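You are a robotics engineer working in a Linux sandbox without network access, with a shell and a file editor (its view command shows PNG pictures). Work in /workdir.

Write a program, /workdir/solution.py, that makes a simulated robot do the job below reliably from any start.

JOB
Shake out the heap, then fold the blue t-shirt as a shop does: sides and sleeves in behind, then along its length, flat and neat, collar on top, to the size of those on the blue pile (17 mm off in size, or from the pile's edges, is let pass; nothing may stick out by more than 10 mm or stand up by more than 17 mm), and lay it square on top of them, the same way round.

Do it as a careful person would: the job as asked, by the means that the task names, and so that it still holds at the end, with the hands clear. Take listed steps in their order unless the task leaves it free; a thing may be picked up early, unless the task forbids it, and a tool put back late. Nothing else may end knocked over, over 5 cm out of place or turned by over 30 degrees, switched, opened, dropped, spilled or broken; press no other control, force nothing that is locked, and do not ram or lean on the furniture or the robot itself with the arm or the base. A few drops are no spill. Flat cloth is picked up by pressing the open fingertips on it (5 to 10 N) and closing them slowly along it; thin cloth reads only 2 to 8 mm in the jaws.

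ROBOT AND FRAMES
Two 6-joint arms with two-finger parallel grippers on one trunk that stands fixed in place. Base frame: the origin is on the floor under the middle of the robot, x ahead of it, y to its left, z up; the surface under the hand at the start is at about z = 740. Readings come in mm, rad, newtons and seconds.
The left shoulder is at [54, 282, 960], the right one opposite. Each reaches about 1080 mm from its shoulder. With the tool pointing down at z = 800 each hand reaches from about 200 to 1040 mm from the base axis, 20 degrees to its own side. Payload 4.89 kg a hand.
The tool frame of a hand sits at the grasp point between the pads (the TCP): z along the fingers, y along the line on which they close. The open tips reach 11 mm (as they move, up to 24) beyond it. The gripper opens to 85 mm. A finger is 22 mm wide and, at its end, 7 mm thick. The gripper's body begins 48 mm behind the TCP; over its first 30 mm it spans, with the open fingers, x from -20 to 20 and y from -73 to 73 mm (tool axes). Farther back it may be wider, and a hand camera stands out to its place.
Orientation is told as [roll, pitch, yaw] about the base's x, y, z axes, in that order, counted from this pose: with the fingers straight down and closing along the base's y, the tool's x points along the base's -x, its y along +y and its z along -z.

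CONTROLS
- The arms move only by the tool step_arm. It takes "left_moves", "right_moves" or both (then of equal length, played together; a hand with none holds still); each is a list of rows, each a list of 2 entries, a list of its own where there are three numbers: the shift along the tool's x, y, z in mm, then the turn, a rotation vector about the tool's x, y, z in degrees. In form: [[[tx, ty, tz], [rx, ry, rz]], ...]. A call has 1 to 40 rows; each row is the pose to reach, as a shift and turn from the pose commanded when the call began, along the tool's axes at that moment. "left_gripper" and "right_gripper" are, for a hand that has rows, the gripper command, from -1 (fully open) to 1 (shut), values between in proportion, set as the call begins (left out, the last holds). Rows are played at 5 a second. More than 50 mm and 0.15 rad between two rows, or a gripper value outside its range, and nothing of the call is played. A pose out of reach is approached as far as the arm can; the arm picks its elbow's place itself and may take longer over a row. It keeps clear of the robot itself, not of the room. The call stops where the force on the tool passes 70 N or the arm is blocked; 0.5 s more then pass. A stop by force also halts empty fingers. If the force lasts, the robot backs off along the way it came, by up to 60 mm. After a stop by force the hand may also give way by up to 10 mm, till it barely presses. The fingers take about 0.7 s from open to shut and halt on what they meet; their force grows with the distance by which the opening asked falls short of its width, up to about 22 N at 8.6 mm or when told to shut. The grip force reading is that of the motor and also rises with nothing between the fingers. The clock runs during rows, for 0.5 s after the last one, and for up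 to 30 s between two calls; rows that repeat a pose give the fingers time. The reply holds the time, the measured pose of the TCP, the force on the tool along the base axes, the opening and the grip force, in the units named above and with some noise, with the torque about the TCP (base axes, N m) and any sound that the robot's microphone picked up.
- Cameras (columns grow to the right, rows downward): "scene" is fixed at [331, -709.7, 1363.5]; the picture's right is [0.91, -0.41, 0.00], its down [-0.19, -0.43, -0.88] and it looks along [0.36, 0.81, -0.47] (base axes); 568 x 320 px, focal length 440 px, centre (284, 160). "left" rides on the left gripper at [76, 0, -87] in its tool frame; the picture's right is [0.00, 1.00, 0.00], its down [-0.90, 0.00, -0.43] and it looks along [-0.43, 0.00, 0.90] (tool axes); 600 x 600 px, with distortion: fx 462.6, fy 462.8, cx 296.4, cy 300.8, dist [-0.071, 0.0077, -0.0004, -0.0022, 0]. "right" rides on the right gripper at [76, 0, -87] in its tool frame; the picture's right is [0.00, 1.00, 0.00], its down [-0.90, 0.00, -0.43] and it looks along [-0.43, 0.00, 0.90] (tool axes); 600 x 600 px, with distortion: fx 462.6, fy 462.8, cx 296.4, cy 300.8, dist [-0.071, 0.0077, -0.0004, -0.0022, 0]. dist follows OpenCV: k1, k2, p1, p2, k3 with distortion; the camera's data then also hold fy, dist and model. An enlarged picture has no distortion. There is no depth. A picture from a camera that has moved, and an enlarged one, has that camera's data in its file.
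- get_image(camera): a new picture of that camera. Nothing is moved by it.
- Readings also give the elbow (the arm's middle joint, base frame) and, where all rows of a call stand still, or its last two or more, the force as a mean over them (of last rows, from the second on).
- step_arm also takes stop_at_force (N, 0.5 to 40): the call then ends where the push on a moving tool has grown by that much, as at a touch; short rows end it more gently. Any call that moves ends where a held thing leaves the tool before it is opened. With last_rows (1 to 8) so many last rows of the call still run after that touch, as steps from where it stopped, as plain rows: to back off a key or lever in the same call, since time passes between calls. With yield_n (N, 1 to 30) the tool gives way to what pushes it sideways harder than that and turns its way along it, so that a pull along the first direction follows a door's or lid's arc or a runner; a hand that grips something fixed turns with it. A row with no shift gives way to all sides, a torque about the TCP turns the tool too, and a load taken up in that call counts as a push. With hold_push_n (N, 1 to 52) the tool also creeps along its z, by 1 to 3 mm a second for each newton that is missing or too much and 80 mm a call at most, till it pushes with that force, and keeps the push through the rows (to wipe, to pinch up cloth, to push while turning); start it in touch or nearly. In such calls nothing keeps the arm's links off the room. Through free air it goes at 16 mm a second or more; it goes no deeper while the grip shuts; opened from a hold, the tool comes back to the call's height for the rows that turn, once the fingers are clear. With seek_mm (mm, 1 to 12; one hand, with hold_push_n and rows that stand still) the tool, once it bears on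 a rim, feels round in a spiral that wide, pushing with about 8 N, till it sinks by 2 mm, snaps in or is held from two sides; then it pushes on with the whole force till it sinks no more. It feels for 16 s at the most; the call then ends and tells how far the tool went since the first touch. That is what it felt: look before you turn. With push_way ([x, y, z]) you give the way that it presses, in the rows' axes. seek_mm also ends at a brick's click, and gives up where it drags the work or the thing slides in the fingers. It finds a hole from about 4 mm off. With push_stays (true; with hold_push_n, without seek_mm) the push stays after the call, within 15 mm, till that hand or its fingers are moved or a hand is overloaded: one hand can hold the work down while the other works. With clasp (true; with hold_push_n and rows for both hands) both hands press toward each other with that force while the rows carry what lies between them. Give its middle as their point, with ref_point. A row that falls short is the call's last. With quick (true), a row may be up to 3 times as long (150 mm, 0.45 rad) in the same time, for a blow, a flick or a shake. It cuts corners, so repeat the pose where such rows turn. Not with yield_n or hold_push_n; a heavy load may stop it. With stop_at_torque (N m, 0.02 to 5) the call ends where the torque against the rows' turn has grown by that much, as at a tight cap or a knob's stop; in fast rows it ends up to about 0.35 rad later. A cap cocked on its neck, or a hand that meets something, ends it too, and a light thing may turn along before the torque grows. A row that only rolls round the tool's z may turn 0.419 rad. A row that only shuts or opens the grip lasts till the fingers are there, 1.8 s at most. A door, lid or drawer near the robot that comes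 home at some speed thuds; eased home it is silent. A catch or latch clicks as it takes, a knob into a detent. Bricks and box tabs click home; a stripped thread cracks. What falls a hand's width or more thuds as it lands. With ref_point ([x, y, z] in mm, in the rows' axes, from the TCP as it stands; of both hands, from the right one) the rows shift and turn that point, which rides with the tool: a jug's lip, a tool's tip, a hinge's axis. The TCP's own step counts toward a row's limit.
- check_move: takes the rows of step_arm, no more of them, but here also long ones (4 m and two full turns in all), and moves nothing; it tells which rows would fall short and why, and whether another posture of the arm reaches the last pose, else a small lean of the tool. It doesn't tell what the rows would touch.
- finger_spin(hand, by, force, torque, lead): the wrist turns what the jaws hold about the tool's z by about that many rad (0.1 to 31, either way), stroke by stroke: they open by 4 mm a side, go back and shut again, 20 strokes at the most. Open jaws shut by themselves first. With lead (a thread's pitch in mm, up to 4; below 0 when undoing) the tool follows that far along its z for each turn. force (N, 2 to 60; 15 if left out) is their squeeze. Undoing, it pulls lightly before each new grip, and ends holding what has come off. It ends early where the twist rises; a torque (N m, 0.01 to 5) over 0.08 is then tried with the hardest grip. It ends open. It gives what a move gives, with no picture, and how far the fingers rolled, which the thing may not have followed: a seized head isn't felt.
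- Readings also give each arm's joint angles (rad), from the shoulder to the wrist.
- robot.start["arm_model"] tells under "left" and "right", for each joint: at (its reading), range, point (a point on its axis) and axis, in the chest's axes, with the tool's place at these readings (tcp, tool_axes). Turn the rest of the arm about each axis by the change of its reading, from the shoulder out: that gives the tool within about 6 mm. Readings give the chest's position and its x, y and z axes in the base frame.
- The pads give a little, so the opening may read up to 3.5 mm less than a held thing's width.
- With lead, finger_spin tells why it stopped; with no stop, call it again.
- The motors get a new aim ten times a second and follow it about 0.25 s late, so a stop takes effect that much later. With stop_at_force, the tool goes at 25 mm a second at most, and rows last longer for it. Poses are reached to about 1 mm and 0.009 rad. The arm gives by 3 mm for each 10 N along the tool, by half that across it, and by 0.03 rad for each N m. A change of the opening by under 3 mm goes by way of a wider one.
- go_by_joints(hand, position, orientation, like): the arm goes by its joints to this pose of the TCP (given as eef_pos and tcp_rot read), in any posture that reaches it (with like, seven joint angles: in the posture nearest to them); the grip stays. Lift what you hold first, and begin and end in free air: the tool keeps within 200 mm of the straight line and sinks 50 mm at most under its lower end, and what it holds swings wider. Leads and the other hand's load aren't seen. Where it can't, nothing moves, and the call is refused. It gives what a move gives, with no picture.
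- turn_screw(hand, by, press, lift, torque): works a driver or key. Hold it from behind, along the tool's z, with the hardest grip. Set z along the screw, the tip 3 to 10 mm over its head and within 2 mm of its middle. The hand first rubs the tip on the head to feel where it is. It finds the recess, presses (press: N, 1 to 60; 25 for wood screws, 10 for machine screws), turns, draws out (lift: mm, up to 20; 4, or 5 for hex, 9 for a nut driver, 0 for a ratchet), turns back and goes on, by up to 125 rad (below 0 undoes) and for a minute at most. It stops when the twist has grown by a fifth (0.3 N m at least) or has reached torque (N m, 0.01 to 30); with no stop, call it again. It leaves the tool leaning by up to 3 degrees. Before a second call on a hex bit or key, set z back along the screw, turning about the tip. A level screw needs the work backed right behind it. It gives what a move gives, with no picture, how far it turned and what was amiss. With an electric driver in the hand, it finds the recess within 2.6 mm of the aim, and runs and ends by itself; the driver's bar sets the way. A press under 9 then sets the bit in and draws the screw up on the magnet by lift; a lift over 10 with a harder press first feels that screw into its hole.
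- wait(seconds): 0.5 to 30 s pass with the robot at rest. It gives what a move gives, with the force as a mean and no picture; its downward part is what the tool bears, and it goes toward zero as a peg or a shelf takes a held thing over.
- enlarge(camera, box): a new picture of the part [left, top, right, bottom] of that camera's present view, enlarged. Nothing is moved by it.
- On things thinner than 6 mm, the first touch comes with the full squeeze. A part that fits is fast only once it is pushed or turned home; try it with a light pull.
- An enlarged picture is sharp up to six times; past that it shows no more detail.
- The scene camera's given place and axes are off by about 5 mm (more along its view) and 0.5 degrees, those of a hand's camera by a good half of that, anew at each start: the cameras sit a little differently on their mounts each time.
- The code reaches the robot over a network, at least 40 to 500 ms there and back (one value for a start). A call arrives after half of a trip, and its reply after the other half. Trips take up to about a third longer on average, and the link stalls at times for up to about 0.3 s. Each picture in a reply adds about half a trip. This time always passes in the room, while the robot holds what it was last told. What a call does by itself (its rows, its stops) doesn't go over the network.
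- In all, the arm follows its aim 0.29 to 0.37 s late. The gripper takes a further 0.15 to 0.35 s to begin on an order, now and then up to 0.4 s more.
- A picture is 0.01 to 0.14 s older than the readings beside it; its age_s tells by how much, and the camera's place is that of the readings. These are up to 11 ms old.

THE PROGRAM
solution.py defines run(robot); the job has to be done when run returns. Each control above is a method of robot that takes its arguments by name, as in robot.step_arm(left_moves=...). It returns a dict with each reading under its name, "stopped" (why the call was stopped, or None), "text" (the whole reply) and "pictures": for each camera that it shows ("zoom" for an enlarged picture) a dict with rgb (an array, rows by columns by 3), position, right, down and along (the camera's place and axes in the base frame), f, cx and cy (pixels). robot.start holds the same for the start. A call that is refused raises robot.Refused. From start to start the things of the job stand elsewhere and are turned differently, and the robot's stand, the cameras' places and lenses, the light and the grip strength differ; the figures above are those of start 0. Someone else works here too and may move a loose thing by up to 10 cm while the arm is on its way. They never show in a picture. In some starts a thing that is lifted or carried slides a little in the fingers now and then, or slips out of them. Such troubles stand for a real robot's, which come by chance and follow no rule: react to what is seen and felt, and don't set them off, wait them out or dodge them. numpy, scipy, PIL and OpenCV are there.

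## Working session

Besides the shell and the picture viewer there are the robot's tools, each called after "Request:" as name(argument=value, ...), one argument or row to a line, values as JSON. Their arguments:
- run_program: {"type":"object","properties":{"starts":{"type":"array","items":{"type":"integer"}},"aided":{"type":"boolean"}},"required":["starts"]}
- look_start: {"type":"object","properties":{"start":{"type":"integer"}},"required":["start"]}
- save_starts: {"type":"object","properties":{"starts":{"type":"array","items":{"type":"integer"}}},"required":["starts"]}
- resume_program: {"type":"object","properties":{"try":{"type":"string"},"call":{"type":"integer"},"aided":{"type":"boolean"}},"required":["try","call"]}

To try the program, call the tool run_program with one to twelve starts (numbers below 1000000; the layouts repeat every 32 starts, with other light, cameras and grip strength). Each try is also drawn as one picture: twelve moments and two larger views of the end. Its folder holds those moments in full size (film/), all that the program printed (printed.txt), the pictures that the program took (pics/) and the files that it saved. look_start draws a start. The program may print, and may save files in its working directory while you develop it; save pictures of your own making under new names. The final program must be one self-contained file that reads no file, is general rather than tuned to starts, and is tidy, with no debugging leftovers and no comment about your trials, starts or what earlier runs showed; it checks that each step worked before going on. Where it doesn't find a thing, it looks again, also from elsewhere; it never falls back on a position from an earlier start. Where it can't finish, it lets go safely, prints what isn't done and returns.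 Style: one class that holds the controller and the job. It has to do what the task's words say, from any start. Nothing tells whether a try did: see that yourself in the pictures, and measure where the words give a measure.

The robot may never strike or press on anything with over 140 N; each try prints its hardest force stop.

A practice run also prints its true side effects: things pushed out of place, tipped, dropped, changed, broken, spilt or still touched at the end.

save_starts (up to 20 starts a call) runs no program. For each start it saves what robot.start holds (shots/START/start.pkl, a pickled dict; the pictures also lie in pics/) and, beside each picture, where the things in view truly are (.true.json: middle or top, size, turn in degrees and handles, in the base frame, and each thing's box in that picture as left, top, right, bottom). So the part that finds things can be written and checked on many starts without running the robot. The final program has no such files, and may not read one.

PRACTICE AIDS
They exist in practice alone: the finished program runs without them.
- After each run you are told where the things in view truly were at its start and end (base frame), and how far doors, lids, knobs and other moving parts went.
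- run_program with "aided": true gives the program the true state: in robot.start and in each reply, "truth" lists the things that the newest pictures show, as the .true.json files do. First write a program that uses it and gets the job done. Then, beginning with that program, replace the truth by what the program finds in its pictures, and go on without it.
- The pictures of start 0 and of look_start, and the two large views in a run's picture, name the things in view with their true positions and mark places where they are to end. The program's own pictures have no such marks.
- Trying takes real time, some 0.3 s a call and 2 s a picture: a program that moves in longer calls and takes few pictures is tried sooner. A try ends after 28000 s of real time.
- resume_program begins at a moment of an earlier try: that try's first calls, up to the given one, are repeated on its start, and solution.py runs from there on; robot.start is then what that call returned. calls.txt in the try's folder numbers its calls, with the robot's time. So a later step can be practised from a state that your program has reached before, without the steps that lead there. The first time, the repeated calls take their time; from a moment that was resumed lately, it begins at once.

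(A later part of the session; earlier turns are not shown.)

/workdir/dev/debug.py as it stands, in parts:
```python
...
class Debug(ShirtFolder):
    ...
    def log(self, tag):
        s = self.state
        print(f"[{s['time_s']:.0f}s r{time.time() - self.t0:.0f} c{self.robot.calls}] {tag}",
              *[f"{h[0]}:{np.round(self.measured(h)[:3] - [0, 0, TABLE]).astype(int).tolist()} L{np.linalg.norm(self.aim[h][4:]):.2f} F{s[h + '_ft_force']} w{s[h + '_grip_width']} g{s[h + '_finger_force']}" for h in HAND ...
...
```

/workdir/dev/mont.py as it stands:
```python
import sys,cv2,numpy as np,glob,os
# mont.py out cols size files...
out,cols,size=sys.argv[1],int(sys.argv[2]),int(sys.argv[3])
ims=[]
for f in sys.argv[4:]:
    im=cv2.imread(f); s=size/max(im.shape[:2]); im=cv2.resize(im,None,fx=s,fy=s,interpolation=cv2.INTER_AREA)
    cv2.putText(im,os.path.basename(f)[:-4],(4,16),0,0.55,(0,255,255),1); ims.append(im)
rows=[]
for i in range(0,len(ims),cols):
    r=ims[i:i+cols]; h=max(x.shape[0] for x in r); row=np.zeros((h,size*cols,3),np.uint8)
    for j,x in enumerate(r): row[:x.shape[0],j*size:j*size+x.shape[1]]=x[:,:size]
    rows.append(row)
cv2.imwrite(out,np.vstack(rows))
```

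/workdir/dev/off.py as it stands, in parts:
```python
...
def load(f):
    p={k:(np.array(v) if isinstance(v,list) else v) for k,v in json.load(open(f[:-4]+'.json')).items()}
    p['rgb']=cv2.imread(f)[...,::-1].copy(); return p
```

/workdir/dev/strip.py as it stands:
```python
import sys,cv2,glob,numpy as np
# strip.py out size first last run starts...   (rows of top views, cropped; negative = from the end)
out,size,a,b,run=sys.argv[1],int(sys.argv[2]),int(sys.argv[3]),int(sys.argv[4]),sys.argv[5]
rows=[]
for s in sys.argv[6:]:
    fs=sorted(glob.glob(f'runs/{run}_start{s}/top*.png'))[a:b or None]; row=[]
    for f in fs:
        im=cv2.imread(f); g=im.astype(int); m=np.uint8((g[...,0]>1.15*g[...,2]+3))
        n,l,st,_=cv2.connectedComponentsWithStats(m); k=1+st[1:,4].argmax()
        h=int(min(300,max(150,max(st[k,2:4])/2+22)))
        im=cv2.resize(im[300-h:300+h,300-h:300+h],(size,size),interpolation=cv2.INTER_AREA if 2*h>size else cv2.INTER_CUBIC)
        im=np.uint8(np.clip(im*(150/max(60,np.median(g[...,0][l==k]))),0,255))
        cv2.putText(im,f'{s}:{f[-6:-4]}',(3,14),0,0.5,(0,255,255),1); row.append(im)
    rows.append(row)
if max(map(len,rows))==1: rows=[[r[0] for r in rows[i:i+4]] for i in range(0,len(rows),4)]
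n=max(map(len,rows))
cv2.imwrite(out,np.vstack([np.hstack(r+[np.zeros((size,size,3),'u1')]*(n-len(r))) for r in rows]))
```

```bash
cd /workdir; for s in 69 11; do ls runs/024_start$s/pics/*.png | tail -9 | tr '\n' ' '; echo; grep -E "RESULT true" runs/024_start$s/log.txt | cut -c1-260; done; a=($(ls runs/024_start69/pics/*.png | tail -7)); b=($(ls runs/024_start11/pics/*.png | tail -7)); python3 dev/mont.py view/m.png 3 560 ${a[1]} ${a[4]} ${a[5]} ${b[1]} ${b[4]} ${b[5]}
```

```text
runs/024_start69/pics/200_left.png runs/024_start69/pics/202_left.png runs/024_start69/pics/203_right.png runs/024_start69/pics/211_left.png runs/024_start69/pics/217_left.png runs/024_start69/pics/220_left.png runs/024_start69/pics/222_left.png runs/024_start69/pics/224_left.png runs/024_start69/pics/227_scene.png 
    RESULT true top 33.0 corners [[-108, 78], [-95, -92], [101, -83], [71, 110]] own [[89, 56], [86, -30], [11, 52], [17, -42]] neck [103, 3] pile est [2, 2] 1.4
runs/024_start11/pics/141_right.png runs/024_start11/pics/144_left.png runs/024_start11/pics/145_right.png runs/024_start11/pics/151_right.png runs/024_start11/pics/157_right.png runs/024_start11/pics/160_right.png runs/024_start11/pics/163_right.png runs/024_start11/pics/165_right.png runs/024_start11/pics/167_scene.png 
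    RESULT true top 35.0 corners [[-111, 84], [-106, -85], [103, -83], [97, 91]] own [[79, 84], [56, -41], [11, 48], [22, -53]] neck [106, 4] pile est [1, 0] 1.2
```

View /workdir/view/m.png

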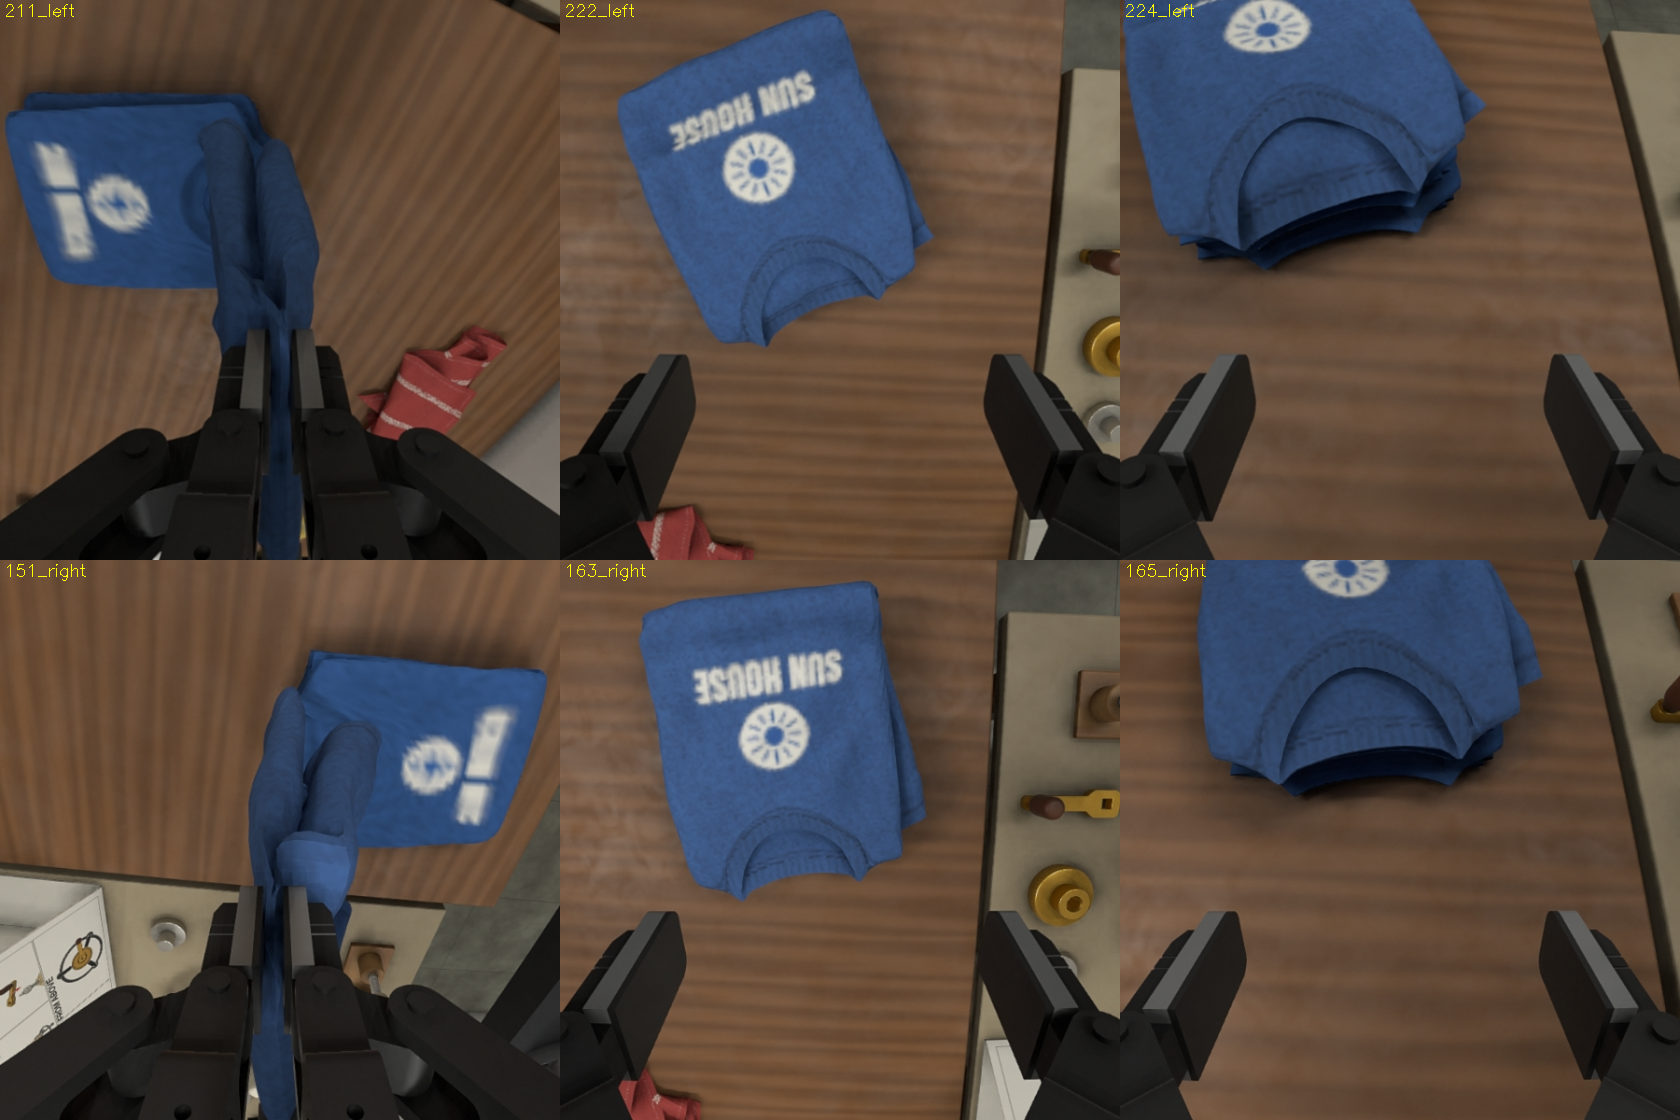

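```bash
cd /workdir; python3 - <<'E'
import re,glob,ast
for f in sorted(glob.glob('runs/0*_start*/log.txt')):
    L=open(f).read().split('\n'); w=p=None; prof=None
    for l in L:
        if l.strip().startswith('widths'): w=l.strip()[7:]
        if l.strip().startswith('packet'): p=l.strip()[7:]
        if 'RESULT true' in l and 'own' in l:
            top=re.search(r'top (\S+)',l).group(1); c=ast.literal_eval(re.search(r'corners (\[.*?\]\])',l).group(1)); o=ast.literal_eval(re.search(r'own (\[.*?\]\])',l).group(1))
            print(f[5:-8].replace('_start',':'),'W',w,'top',top,'hem',o[:2],'cv',[x[1] for x in c],'cu',[x[0] for x in c])
E
```

```text
018:3 W None top 37.0 hem [[89, 39], [81, -54]] cv [88, -90, -78, 96] cu [-112, -108, 88, 79]
018:32 W None top 36.0 hem [[50, 73], [50, -35]] cv [86, -81, -97, 89] cu [-110, -105, 106, 96]
018:34 W None top 36.0 hem [[71, 38], [41, -49]] cv [-93, -72, 81, 75] cu [-118, 102, 80, -120]
018:38 W None top 44.0 hem [[51, 52], [35, -36]] cv [-81, -98, 83, 84] cu [-118, 83, 88, -114]
018:42 W None top 37.0 hem [[79, 30], [58, -45]] cv [83, -86, -86, 94] cu [-109, -103, 99, 85]
018:45 W None top 34.0 hem [[72, 64], [44, -39]] cv [82, -91, -85, 108] cu [-125, -120, 89, 60]
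018:46 W None top 38.0 hem [[71, 69], [66, -37]] cv [-87, -92, 101, 88] cu [-102, 108, 82, -112]
018:47 W None top 39.0 hem [[68, 28], [58, -20]] cv [84, -84, -79, 79] cu [-115, -103, 89, 95]
018:5 W None top 32.0 hem [[62, 108], [54, -1]] cv [96, -93, -102, 108] cu [-112, -109, 101, 66]
018:8 W None top 40.0 hem [[53, 42], [42, -34]] cv [-83, -87, 82, 84] cu [-114, 84, 82, -111]
018:9 W None top 41.0 hem [[42, 81], [72, -39]] cv [89, -84, -94, 92] cu [-110, -107, 96, 79]
021:0 W None top 32.0 hem [[75, 28], [56, -50]] cv [90, -86, -80, 93] cu [-98, -96, 118, 110]
021:0 W None top 30.0 hem [[76, 28], [57, -50]] cv [90, -85, -80, 93] cu [-102, -102, 118, 111]
022:0 W [164.49 175.24] 3.08 top 32.0 hem [[95, 33], [88, -32]] cv [87, -77, -82, 92] cu [-100, -108, 95, 90]
023:13 W [166.51 176.7 ] 9.53 top 37.0 hem [[92, 42], [91, -26]] cv [83, -85, -71, 99] cu [-113, -100, 92, 85]
023:14 W [168.67 189.62] 6.75 top 36.0 hem [[90, 47], [87, -34]] cv [-90, -92, 105, 87] cu [-108, 90, 85, -109]
023:3 W [160.83 176.16] 4.35 top 40.0 hem [[92, 19], [82, -39]] cv [80, -80, -84, 84] cu [-108, -104, 83, 79]
023:33 W [161.24 172.3 ] 6.21 top 35.0 hem [[91, 39], [67, -10]] cv [75, -81, -69, 84] cu [-111, -111, 89, 86]
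024:11 W [168.13 182.53] 6.02 top 35.0 hem [[79, 84], [56, -41]] cv [84, -85, -83, 91] cu [-111, -106, 103, 97]
024:12 W [166.88 188.88] 9.34 top 40.0 hem [[74, 37], [81, -32]] cv [88, -77, -83, 98] cu [-110, -107, 90, 75]
024:40 W [156.88 179.52] 6.68 top 34.0 hem [[106, 44], [80, -25]] cv [-84, -82, 85, 90] cu [-104, 101, 112, -93]
024:69 W [168.38 189.73] 7.3 top 33.0 hem [[89, 56], [86, -30]] cv [78, -92, -83, 110] cu [-108, -95, 101, 71]
024:70 W [159.84 184.16] 7.18 top 33.0 hem [[42, 55], [37, -71]] cv [82, -88, -110, 63] cu [-111, -114, 100, 109]
024:70 W [159.84 184.16] 7.18 top 34.0 hem [[34, 64], [34, -53]] cv [100, -75, -99, 94] cu [-117, -116, 81, 87]
024:70 W [159.84 184.16] 7.18 top 33.0 hem [[45, 58], [46, -52]] cv [93, -84, -108, 86] cu [-110, -111, 84, 96]
024:77 W [166.94 188.49] 4.82 top 34.0 hem [[92, 62], [80, -26]] cv [86, -83, -93, 102] cu [-105, -105, 95, 87]
024:79 W [169.96 187.9 ] 5.95 top 36.0 hem [[86, 38], [77, -35]] cv [85, -83, -91, 90] cu [-108, -107, 88, 93]
```

```bash
cd /workdir; grep -H "RESULT left" runs/02[234]_start*/log.txt | sed -E 's/runs.0//; s/_start/:/; s/.log.txt: +RESULT//; s/, / /g'; python3 - <<'E'
import json,glob
f=sorted(glob.glob('/workdir/shots/9/pics/*.true.json'))
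for t in json.load(open(f[0])) if isinstance(json.load(open(f[0])),list) else json.load(open(f[0])).values():
    s=json.dumps(t)
    if 'blue' in s: print(s[:900])
E
```

```text
22:0 left [88 88 89 89 89 89 87] right [-84 -86 -90 -91 -92 -93 -89] near [-116 -116 -113 -113 -110] far [106 100 99 108 97]
23:13 left [91 93 98 102 104 106 93] right [-91 -84 -86 -87 -87 -87 -81] near [-113 -115 -116 -116 -116] far [104 109 93 104 101]
23:14 left [92 90 93 95 96 98 96] right [-93 -91 -96 -96 -95 -93 -95] near [-118 -120 -120 -119 -118] far [103 101 93 104 95]
23:3 left [88 87 89 91 91 91 79] right [-90 -90 -93 -92 -92 -94 -82] near [-114 -115 -116 -115 -116] far [99 110 105 105 102]
23:33 left [81 86 91 95 97 97 80] right [-85 -83 -85 -88 -89 -88 -77] near [-118 -119 -117 -116 -116] far [93 100 92 103 94]
24:11 left [91 91 97 103 109 109 89] right [-92 -92 -90 -92 -94 -91 -89] near [-117 -118 -116 -115 -114] far [116 119 104 114 108]
24:12 left [92 94 97 99 99 99 87] right [-90 -92 -93 -95 -94 -94 -88] near [-118 -119 -118 -118 -117] far [98 108 96 103 101]
24:40 left [90 95 96 96 97 96 93] right [-89 -86 -87 -89 -91 -91 -86] near [-111 -111 -109 -106 -102] far [109 117 107 114 119]
24:69 left [90 89 92 97 100 106 87] right [-95 -98 -98 -98 -97 -93 -92] near [-107 -110 -110 -112 -112] far [115 115 100 107 103]
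24:70 left [90 87 89 96 95 84 79] right [-96 -103 -108 -113 -114 -114 -114] near [-120 -120 -119 -118 -115] far [119 112 122 128 114]
24:70 left [103 102 102 106 106 99 92] right [-90 -92 -96 -101 -104 -106 -93] near [-126 -127 -128 -127 -126] far [106 101 99 110 102]
24:70 left [96 99 100 101 102 99 91] right [-95 -98 -103 -108 -111 -113 -103] near [-123 -123 -122 -120 -118] far [109 103 105 115 104]
24:77 left [93 94 95 97 98 99 95] right [-92 -92 -94 -96 -98 -99 -99] near [-114 -114 -112 -112 -110] far [111 104 99 111 104]
24:79 left [95 96 94 94 94 93 90] right [-91 -92 -94 -98 -98 -98 -96] near [-120 -120 -116 -114 -111] far [107 101 102 112 106]
[{"name": "blue t-shirt", "centre": [711.0, 397.0, 768.0], "corners": [[635.0, 489.0, 753.0], [677.0, 290.0, 751.0], [818.0, 329.0, 747.0], [732.0, 494.0, 778.0]], "top_z": 813.0, "own_corners": [[652.0, 425.0, 742.0], [665.0, 334.0, 742.0], [690.0, 302.0, 741.0], [682.0, 485.0, 741.0]], "lies_open": 0.2, "neck": [806.0, 360.0, 742.0], "box": [9, 318, 252, 512]}, {"name": "threaded spindle", "centre": [394.0, 650.0, 796.0], "size": [24.0, 24.0, 97.0], "yaw": 90.0, "tilt": 0, "foot_top_z": [748.0, 845.0], "box": [456, -14, 523, 32]}, {"name": "press crank", "centre": [484.0, 626.0, 765.0], "size": [93.0, 24.0, 50.0], "yaw": -90.0, "tilt": 0, "foot_top_z": [740.0, 790.0], "box": [341, 138, 472, 182]}, {"name": "brass press cap", "centre": [574.0, 625.0, 757.0], "size": [60.0, 60.0, 34.0], "yaw": 90.0, "tilt": 0, "foot_top_z": [740.0, 774.0], "box": [356, 235, 432, 310]}, {"name": "steel pi
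```

```bash
cd /workdir; tail -32 runs/024_start70/log.txt | cut -c1-220; python3 dev/t_fold.py 023 024; grep -H VARIANT runs/024_start*/log.txt | sed -E 's/runs.024_start//; s/.log.txt:VARIANT brush//' | tr '\n' ';'; python3 dev/strip.py view/m.png 190 2 12 024 69 40 12 78 66 10
```

```text
[343s r2925 c139] on pile l:[261, 97, 57] L0.15 F[0.7, -1.0, 1.0] w7.8 g18.8 r:[268, -38, 59] L0.15 F[0.8, 1.3, 0.0] w7.0 g13.3
    view 11 c 143 origin [62.0, -266.0]
    truth top 75.0 open 0.3 c [339.0, 40.0, 793.0] own [[395, 97, 794], [397, -20, 796], [394, 76, 804], [392, 10, 792]] neck [462.0, 31.0, 783.0]
    RESULT left [103, 102, 102, 106, 106, 99, 92] right [-90, -92, -96, -101, -104, -106, -93] near [-126, -127, -128, -127, -126] far [106, 101, 99, 110, 102]
    RESULT print [-1.12 -0.96] -3.06
    RESULT true top 34.0 corners [[-117, 100], [-116, -75], [81, -99], [87, 94]] own [[34, 64], [34, -53], [33, 43], [30, -23]] neck [100, -3] pile est [0, 2] 1.1
    RESULT misfit [-14.28   5.54] -3.11 15.51
    changed left 0.03 0.03
    changed right 0.02 0.02
[366s r3099 c150] pinched l:[242, 100, 46] L0.16 F[-0.6, -0.5, 4.3] w7.2 g20.1 r:[248, -29, 49] L0.15 F[1.0, 1.0, 5.9] w7.0 g20.0
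    pile under the hands [ 0.91 -2.3 ] 0.5
[376s r3195 c153] on pile l:[263, 96, 59] L0.15 F[0.4, 0.2, 0.3] w6.8 g19.7 r:[266, -35, 59] L0.15 F[0.7, 0.4, 0.4] w7.0 g19.1
    view 12 c 157 origin [62.0, -266.0]
    truth top 74.0 open 0.31 c [347.0, 34.0, 793.0] own [[406, 91, 793], [409, -19, 793], [402, 65, 805], [404, 12, 789]] neck [467.0, 23.0, 783.0]
    RESULT left [96, 99, 100, 101, 102, 99, 91] right [-95, -98, -103, -108, -111, -113, -103] near [-123, -123, -122, -120, -118] far [109, 103, 105, 115, 104]
    RESULT print [ 3.16 -8.94] -4.63
    RESULT true top 33.0 corners [[-110, 93], [-111, -84], [84, -108], [96, 86]] own [[45, 58], [46, -52], [41, 32], [42, -21]] neck [105, -11] pile est [0, 2] 1.1
    RESULT misfit [-6.38 -3.54] -4.64 21.18
    shoulders [ 383.76  105.    376.44 -115.  ]
    changed left 0.0 0.07
    changed right 0.0 0.04
[405s r3316 c166] pinched l:[421, 138, 28] L0.00 F[-0.9, 2.4, 3.9] w3.0 g2.4 r:[421, -82, 0] L0.01 F[-1.1, -0.8, 6.0] w0.0 g16.2
[409s r3350 c168] pinched anew l:[422, 138, 25] L0.00 F[-1.0, 1.3, 4.0] w2.1 g17.7 r:[421, -82, 0] L0.01 F[-1.2, -1.4, 5.3] w0.0 g16.0
[420s r3444 c174] pinched l:[422, 138, 24] L0.00 F[-0.3, 0.0, 2.6] w2.1 g17.3 r:[424, -83, 23] L0.00 F[-0.4, -0.3, -0.7] w0.1 g16.4
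[424s r3468 c176] step again l:[417, 139, 123] L0.00 F[0.9, -0.3, 0.6] w35.8 g0.1 r:[425, -82, 123] L0.00 F[0.8, -0.7, -0.7] w36.0 g0.1
The shirt is not folded and on the pile: time.
    finale from c 177
    truth top 76.0 open 0.29 c [350.0, 40.0, 793.0] own [[407, 97, 794], [409, -20, 791], [406, 71, 805], [405, 19, 786]] neck [470.0, 34.0, 783.0]
    blue t-shirt [350.0, 40.0, 793.0] None None
    folded blue t-shirt37 [362.0, 30.0, 771.0] [189.0, 229.0, 21.0] -91.0
    folded blue t-shirt36 [372.0, 34.0, 750.0] [189.0, 229.0, 21.0] -93.0
[441s r3488 c185] end l:[430, 497, 400] L0.00 F[-0.4, -0.6, 0.3] w85.0 g0.0 r:[428, -504, 402] L0.00 F[0.0, 0.0, -0.4] w84.9 g0.1
023_start13 reach 210.48 245.86 | cuff [[329, 178], [324, -40], [318, -240], [323, 17]] ['3.0', '2.1'] | res [85, 80] [-92, -94] | corner [154, 15, -144, -8] res [85, 89] ([79, 84], [-76, -80])
023_start14 reach 236.5  241.55 | cuff [[285, 196], [305, -42], [309, -234], [321, 31]] ['1.9', '2.2'] | res [92, 91] [-94, -94] | corner [160, 23, -140, -15] res [83, 86] ([76, 79], [-87, -89])
023_start2 reach 242.35 245.84 | cuff [[286, 219], [309, -32], [318, -226], [320, 53]] ['2.7', '2.4'] | res [97, 94] [-84, -85] | corner [156, 24, -141, -6] res [88, 92] ([79, 85], [-75, -77])
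023_start3 reach 242.5  239.11 | cuff [[292, 225], [300, -39], [305, -230], [318, 41]] ['2.3', '2.5'] | res [96, 96] [-83, -85] | corner [158, 29, -134, -16] res [86, 91] ([78, 84], [-77, -80])
023_start33 reach 252.5  235.69 | cuff [[269, 211], [299, -35], [305, -228], [312, 27]] ['2.5', '3.1'] | res [85, 95] [-86, -85] | corner [158, 24, -139, -35] res [77, 80] ([68, 74], [-86, -91])
023_start47 reach 253.13 242.21 | cuff [[281, 222], [301, -29]] ['1.4'] | res [108, 106]  | corner [162, 21] res [86, 92] 
023_start6 reach 221.91 210.37 | cuff [[291, 182], [303, -47], [302, -213], [310, 9]] ['3.7', '2.5'] | res [87, 86] [-81, -79] | corner [148, 12, -153, -41] res [78, 81] ([70, 76], [-89, -90])
023_start7 reach 250.63 216.18 | cuff [[279, 206], [309, -36], [293, -203], [309, 31]] ['3.0', '3.7'] | res [91, 89] [-72, -73] | corner [151, 23, -143, -22] res [83, 85] ([75, 79], [-73, -74])
024_start11 reach 230.72 248.04 | cuff [[279, 206], [303, -26], [309, -230], [312, 30]] ['2.7', '3.2'] | res [94, 92] [-90, -91] | corner [163, 23, -142, -4] res [89, 93] ([81, 87], [-82, -82])
024_start12 reach 246.86 245.01 | cuff [[277, 214], [304, -35], [304, -230], [305, 52]] ['2.4', '1.9'] | res [103, 99] [-88, -88] | corner [154, 19, -149, -12] res [86, 90] ([77, 83], [-85, -86])
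024_start40 reach 249.3  236.69 | cuff [[281, 219], [303, -30], [307, -218], [306, 41]] ['2.5', '2.7'] | res [98, 95] [-80, -80] | corner [160, 25, -138, 1] res [92, 96] ([87, 90], [-61, -66])
024_start69 reach 251.97 249.11 | cuff [[266, 210], [306, -37], [316, -239], [316, 16]] ['2.1', '2.1'] | res [87, 87] [-106, -109] | corner [151, 15, -147, -29] res [83, 87] ([78, 82], [-84, -88])
024_start70 reach 244.23 246.87 | cuff [[263, 211], [293, -33], [284, -233], [293, 41]] ['3.1', '2.2'] | res [96, 94] [-90, -92] | corner [162, 26, -138, -9] res [84, 88] ([83, 86], [-70, -75])
024_start71 reach 257.46 249.46 | cuff [[265, 209], [300, -48], [301, -240], [307, 18]] ['2.3', '2.0'] | res [89, 88] [-103, -105] | corner [154, 16, -146, -32] res [80, 82] ([75, 77], [-84, -90])
024_start77 reach 248.24 249.56 | cuff [[265, 206], [306, -41], [317, -236], [318, 27]] ['2.7', '2.4'] | res [92, 92] [-100, -101] | corner [149, 13, -150, -39] res [78, 84] ([71, 76], [-92, -94])
024_start79 reach 251.18 236.67 | cuff [[277, 220], [304, -37], [307, -226], [314, 36]] ['2.5', '2.3'] | res [97, 98] [-91, -92] | corner [157, 23, -139, -21] res [85, 89] ([79, 85], [-86, -87])
10 22;11 22;12 0;40 22;66 22;69 0;70 0;71 0;73 22;77 0;78 22;79 22;
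```

View /workdir/view/m.png

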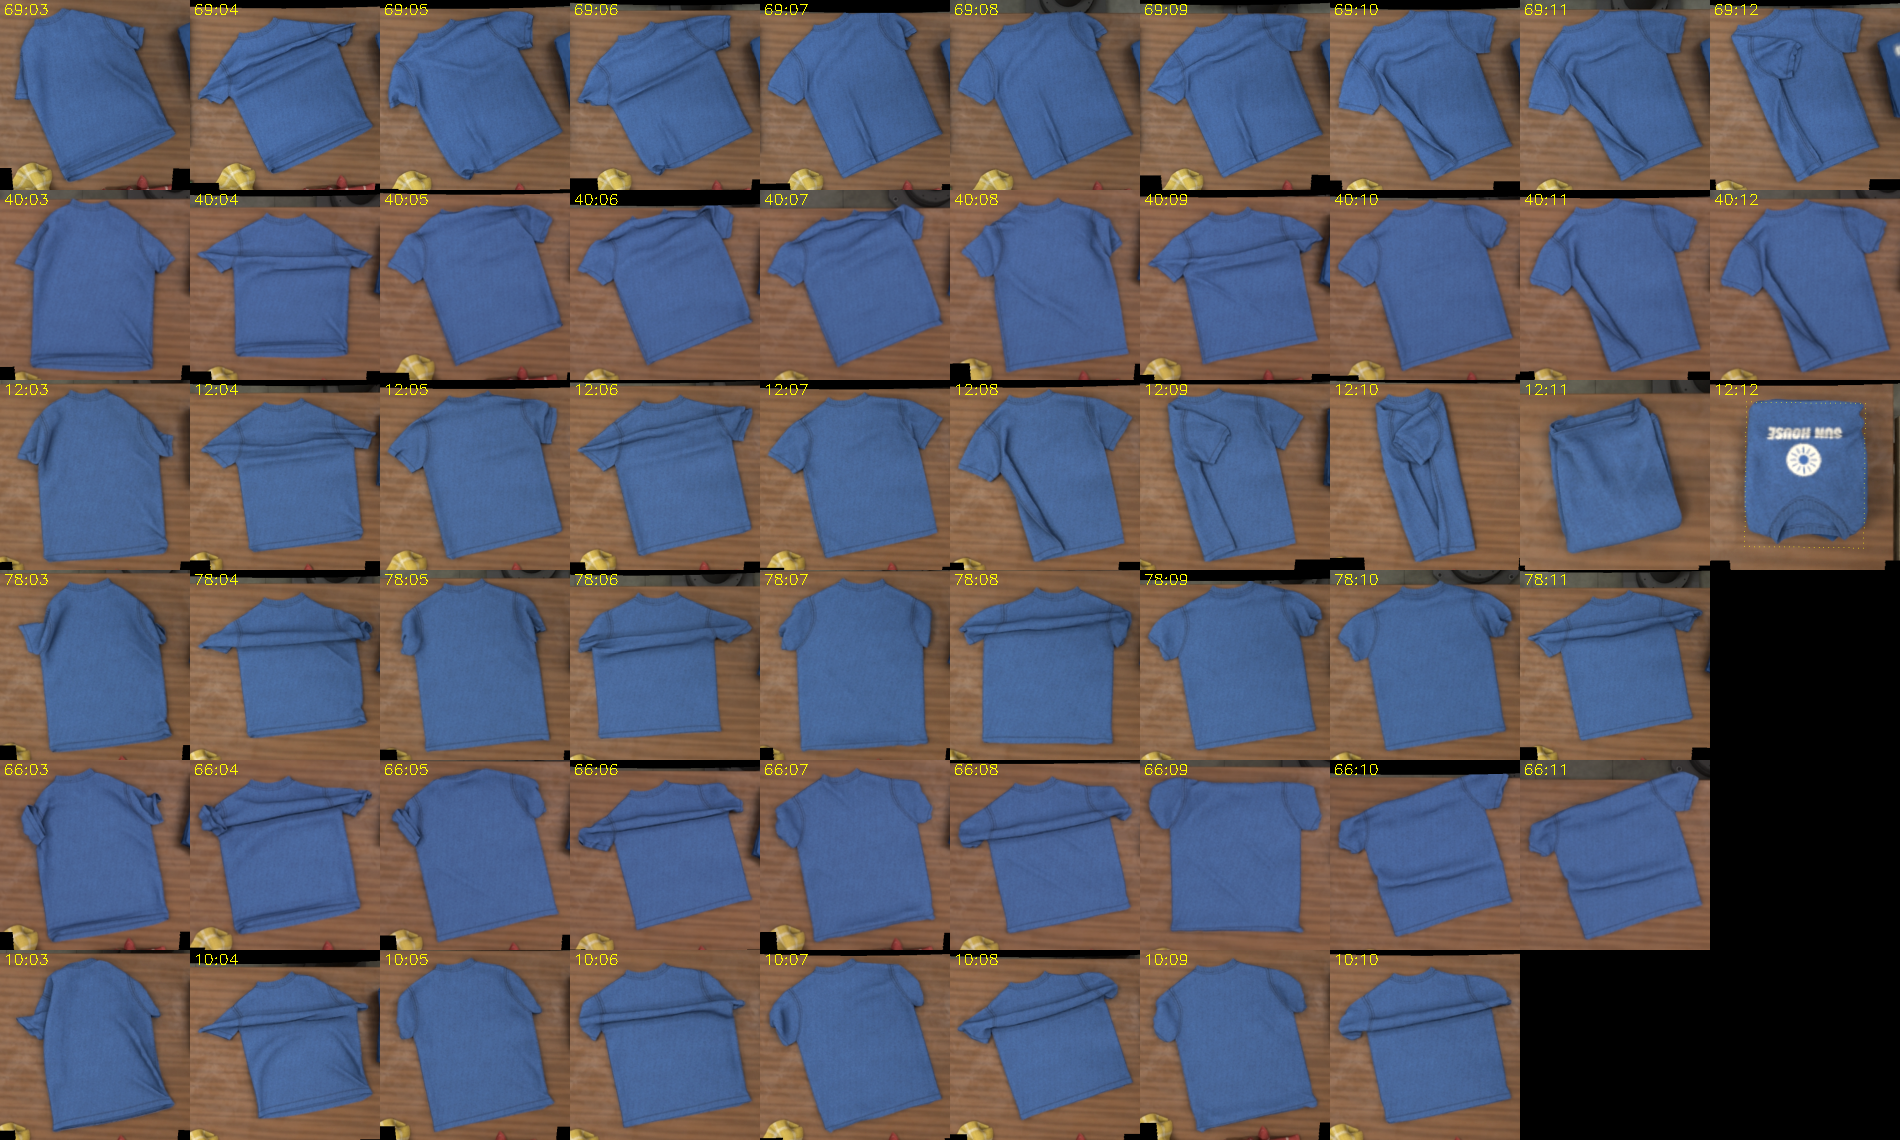

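```bash
cd /workdir; ss=$(ls -d runs/018_start* | sed 's/.*start//' | tr '\n' ' '); echo $ss; python3 dev/strip.py view/a.png 160 1 7 018 $(echo $ss | cut -d' ' -f1-6); python3 dev/strip.py view/b.png 160 1 7 018 $(echo $ss | cut -d' ' -f7-12); python3 -c "
import cv2,numpy as np
cv2.imwrite('view/m.png',np.hstack([cv2.imread('view/a.png'),cv2.imread('view/b.png')]))"; for s in $ss; do echo -n "$s: "; grep -oE "step [a-z ]+ l:" runs/018_start$s/log.txt | sed 's/step //; s/ l://' | tr '\n' ','; echo; done; grep -n -A22 "def open_by_shoulders" dev/main_v3.py; grep -n -A16 "def open_by_edge" dev/main_v3.py; grep -n -A16 "def drape" dev/main_v3.py
```

```text
3 32 34 38 42 45 46 47 5 7 8 9
3: tips,hem,shoulders,
32: tips,hem,shoulders,shoulders,
34: tips,hem,hem,shoulders,
38: tips,hem,shoulders,shoulders,shoulders,
42: tips,hem,shoulders,hem,shoulders,
45: tips,hem,shoulders,
46: tips,hem,shoulders,hem,shoulders,
47: tips,hem,shoulders,shoulders,
5: tips,hem,hem,shoulders,shoulders,
7: tips,hem,tips,hem,hem,hem,
8: tips,hem,shoulders,shoulders,
9: tips,hem,shoulders,shoulders,
699:    def open_by_edge(self, view, outline, frame, places, spot, end, hang):
700-        """Takes two places of one edge of the shirt, shakes it and lays it anew in the spot."""
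701-        points = sorted(to_table(frame, places), key=lambda p: -p[1])
702-        across = unit(points[0] - points[1])
703-        targets = self.grasp_poses(points, [normal(across)] * 2, 0.5) if across[1] > 0.35 else None
704-        if not targets:
705-            return False
706-        if self.pinch(targets, view):
707-            way, span = spot[1] * np.sign(end - LENGTH / 2), self.span()
708-            end = to_table(spot, (end, 0))
709-            top = self.abreast(end - way * (hang - 50), way, span / 2 - 2, hang + 75)
710-            if not (self.carry(self.hoist(HANDS, outline.mean(0), hang + 75) + [top]) and self.tauten(span + 30, 6)
711-                    and self.shake(HANDS) and self.drape(end, way, hang)):
712-                self.put_down()
713-        return True
714-
715-    def shoulder(self, outline, frame, side):
622:    def drape(self, end, way, hang):
623-        """Lays the cloth that hangs from both hands flat behind them, the hands ending at end."""
624-        half = self.span() / 2
625-        stages = [self.abreast(end - way * (hang + 35), way, half, hang + 8)]
626-        for share, slack in ((0.05, 22), (0.3, 28), (0.6, 26), (0.88, 14)):
627-            stages.append(self.abreast(end - way * (hang * (1 - share) - slack + 10), way, half, hang * (1 - share) + slack - 15))
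628-        free = sample(self.room, to_table((end, way), [(25, half), (25, -half)])).min() > 0
629-        if not self.carry(stages + [self.abreast(end, way, half, 10 if free else 45)], step=[46, 30, 40, 46, 46, 25]):
630-            return False
631-        self.log("laid")  #DBG
632-        self.release(HANDS)
633-        self.seen_at = end - way * hang / 2
634-        return True
635-
636-    def put_down(self):
637-        """Lays whatever the hands still hold in a line over the free table, and opens them."""
638-        frame = self.open_spot()
```

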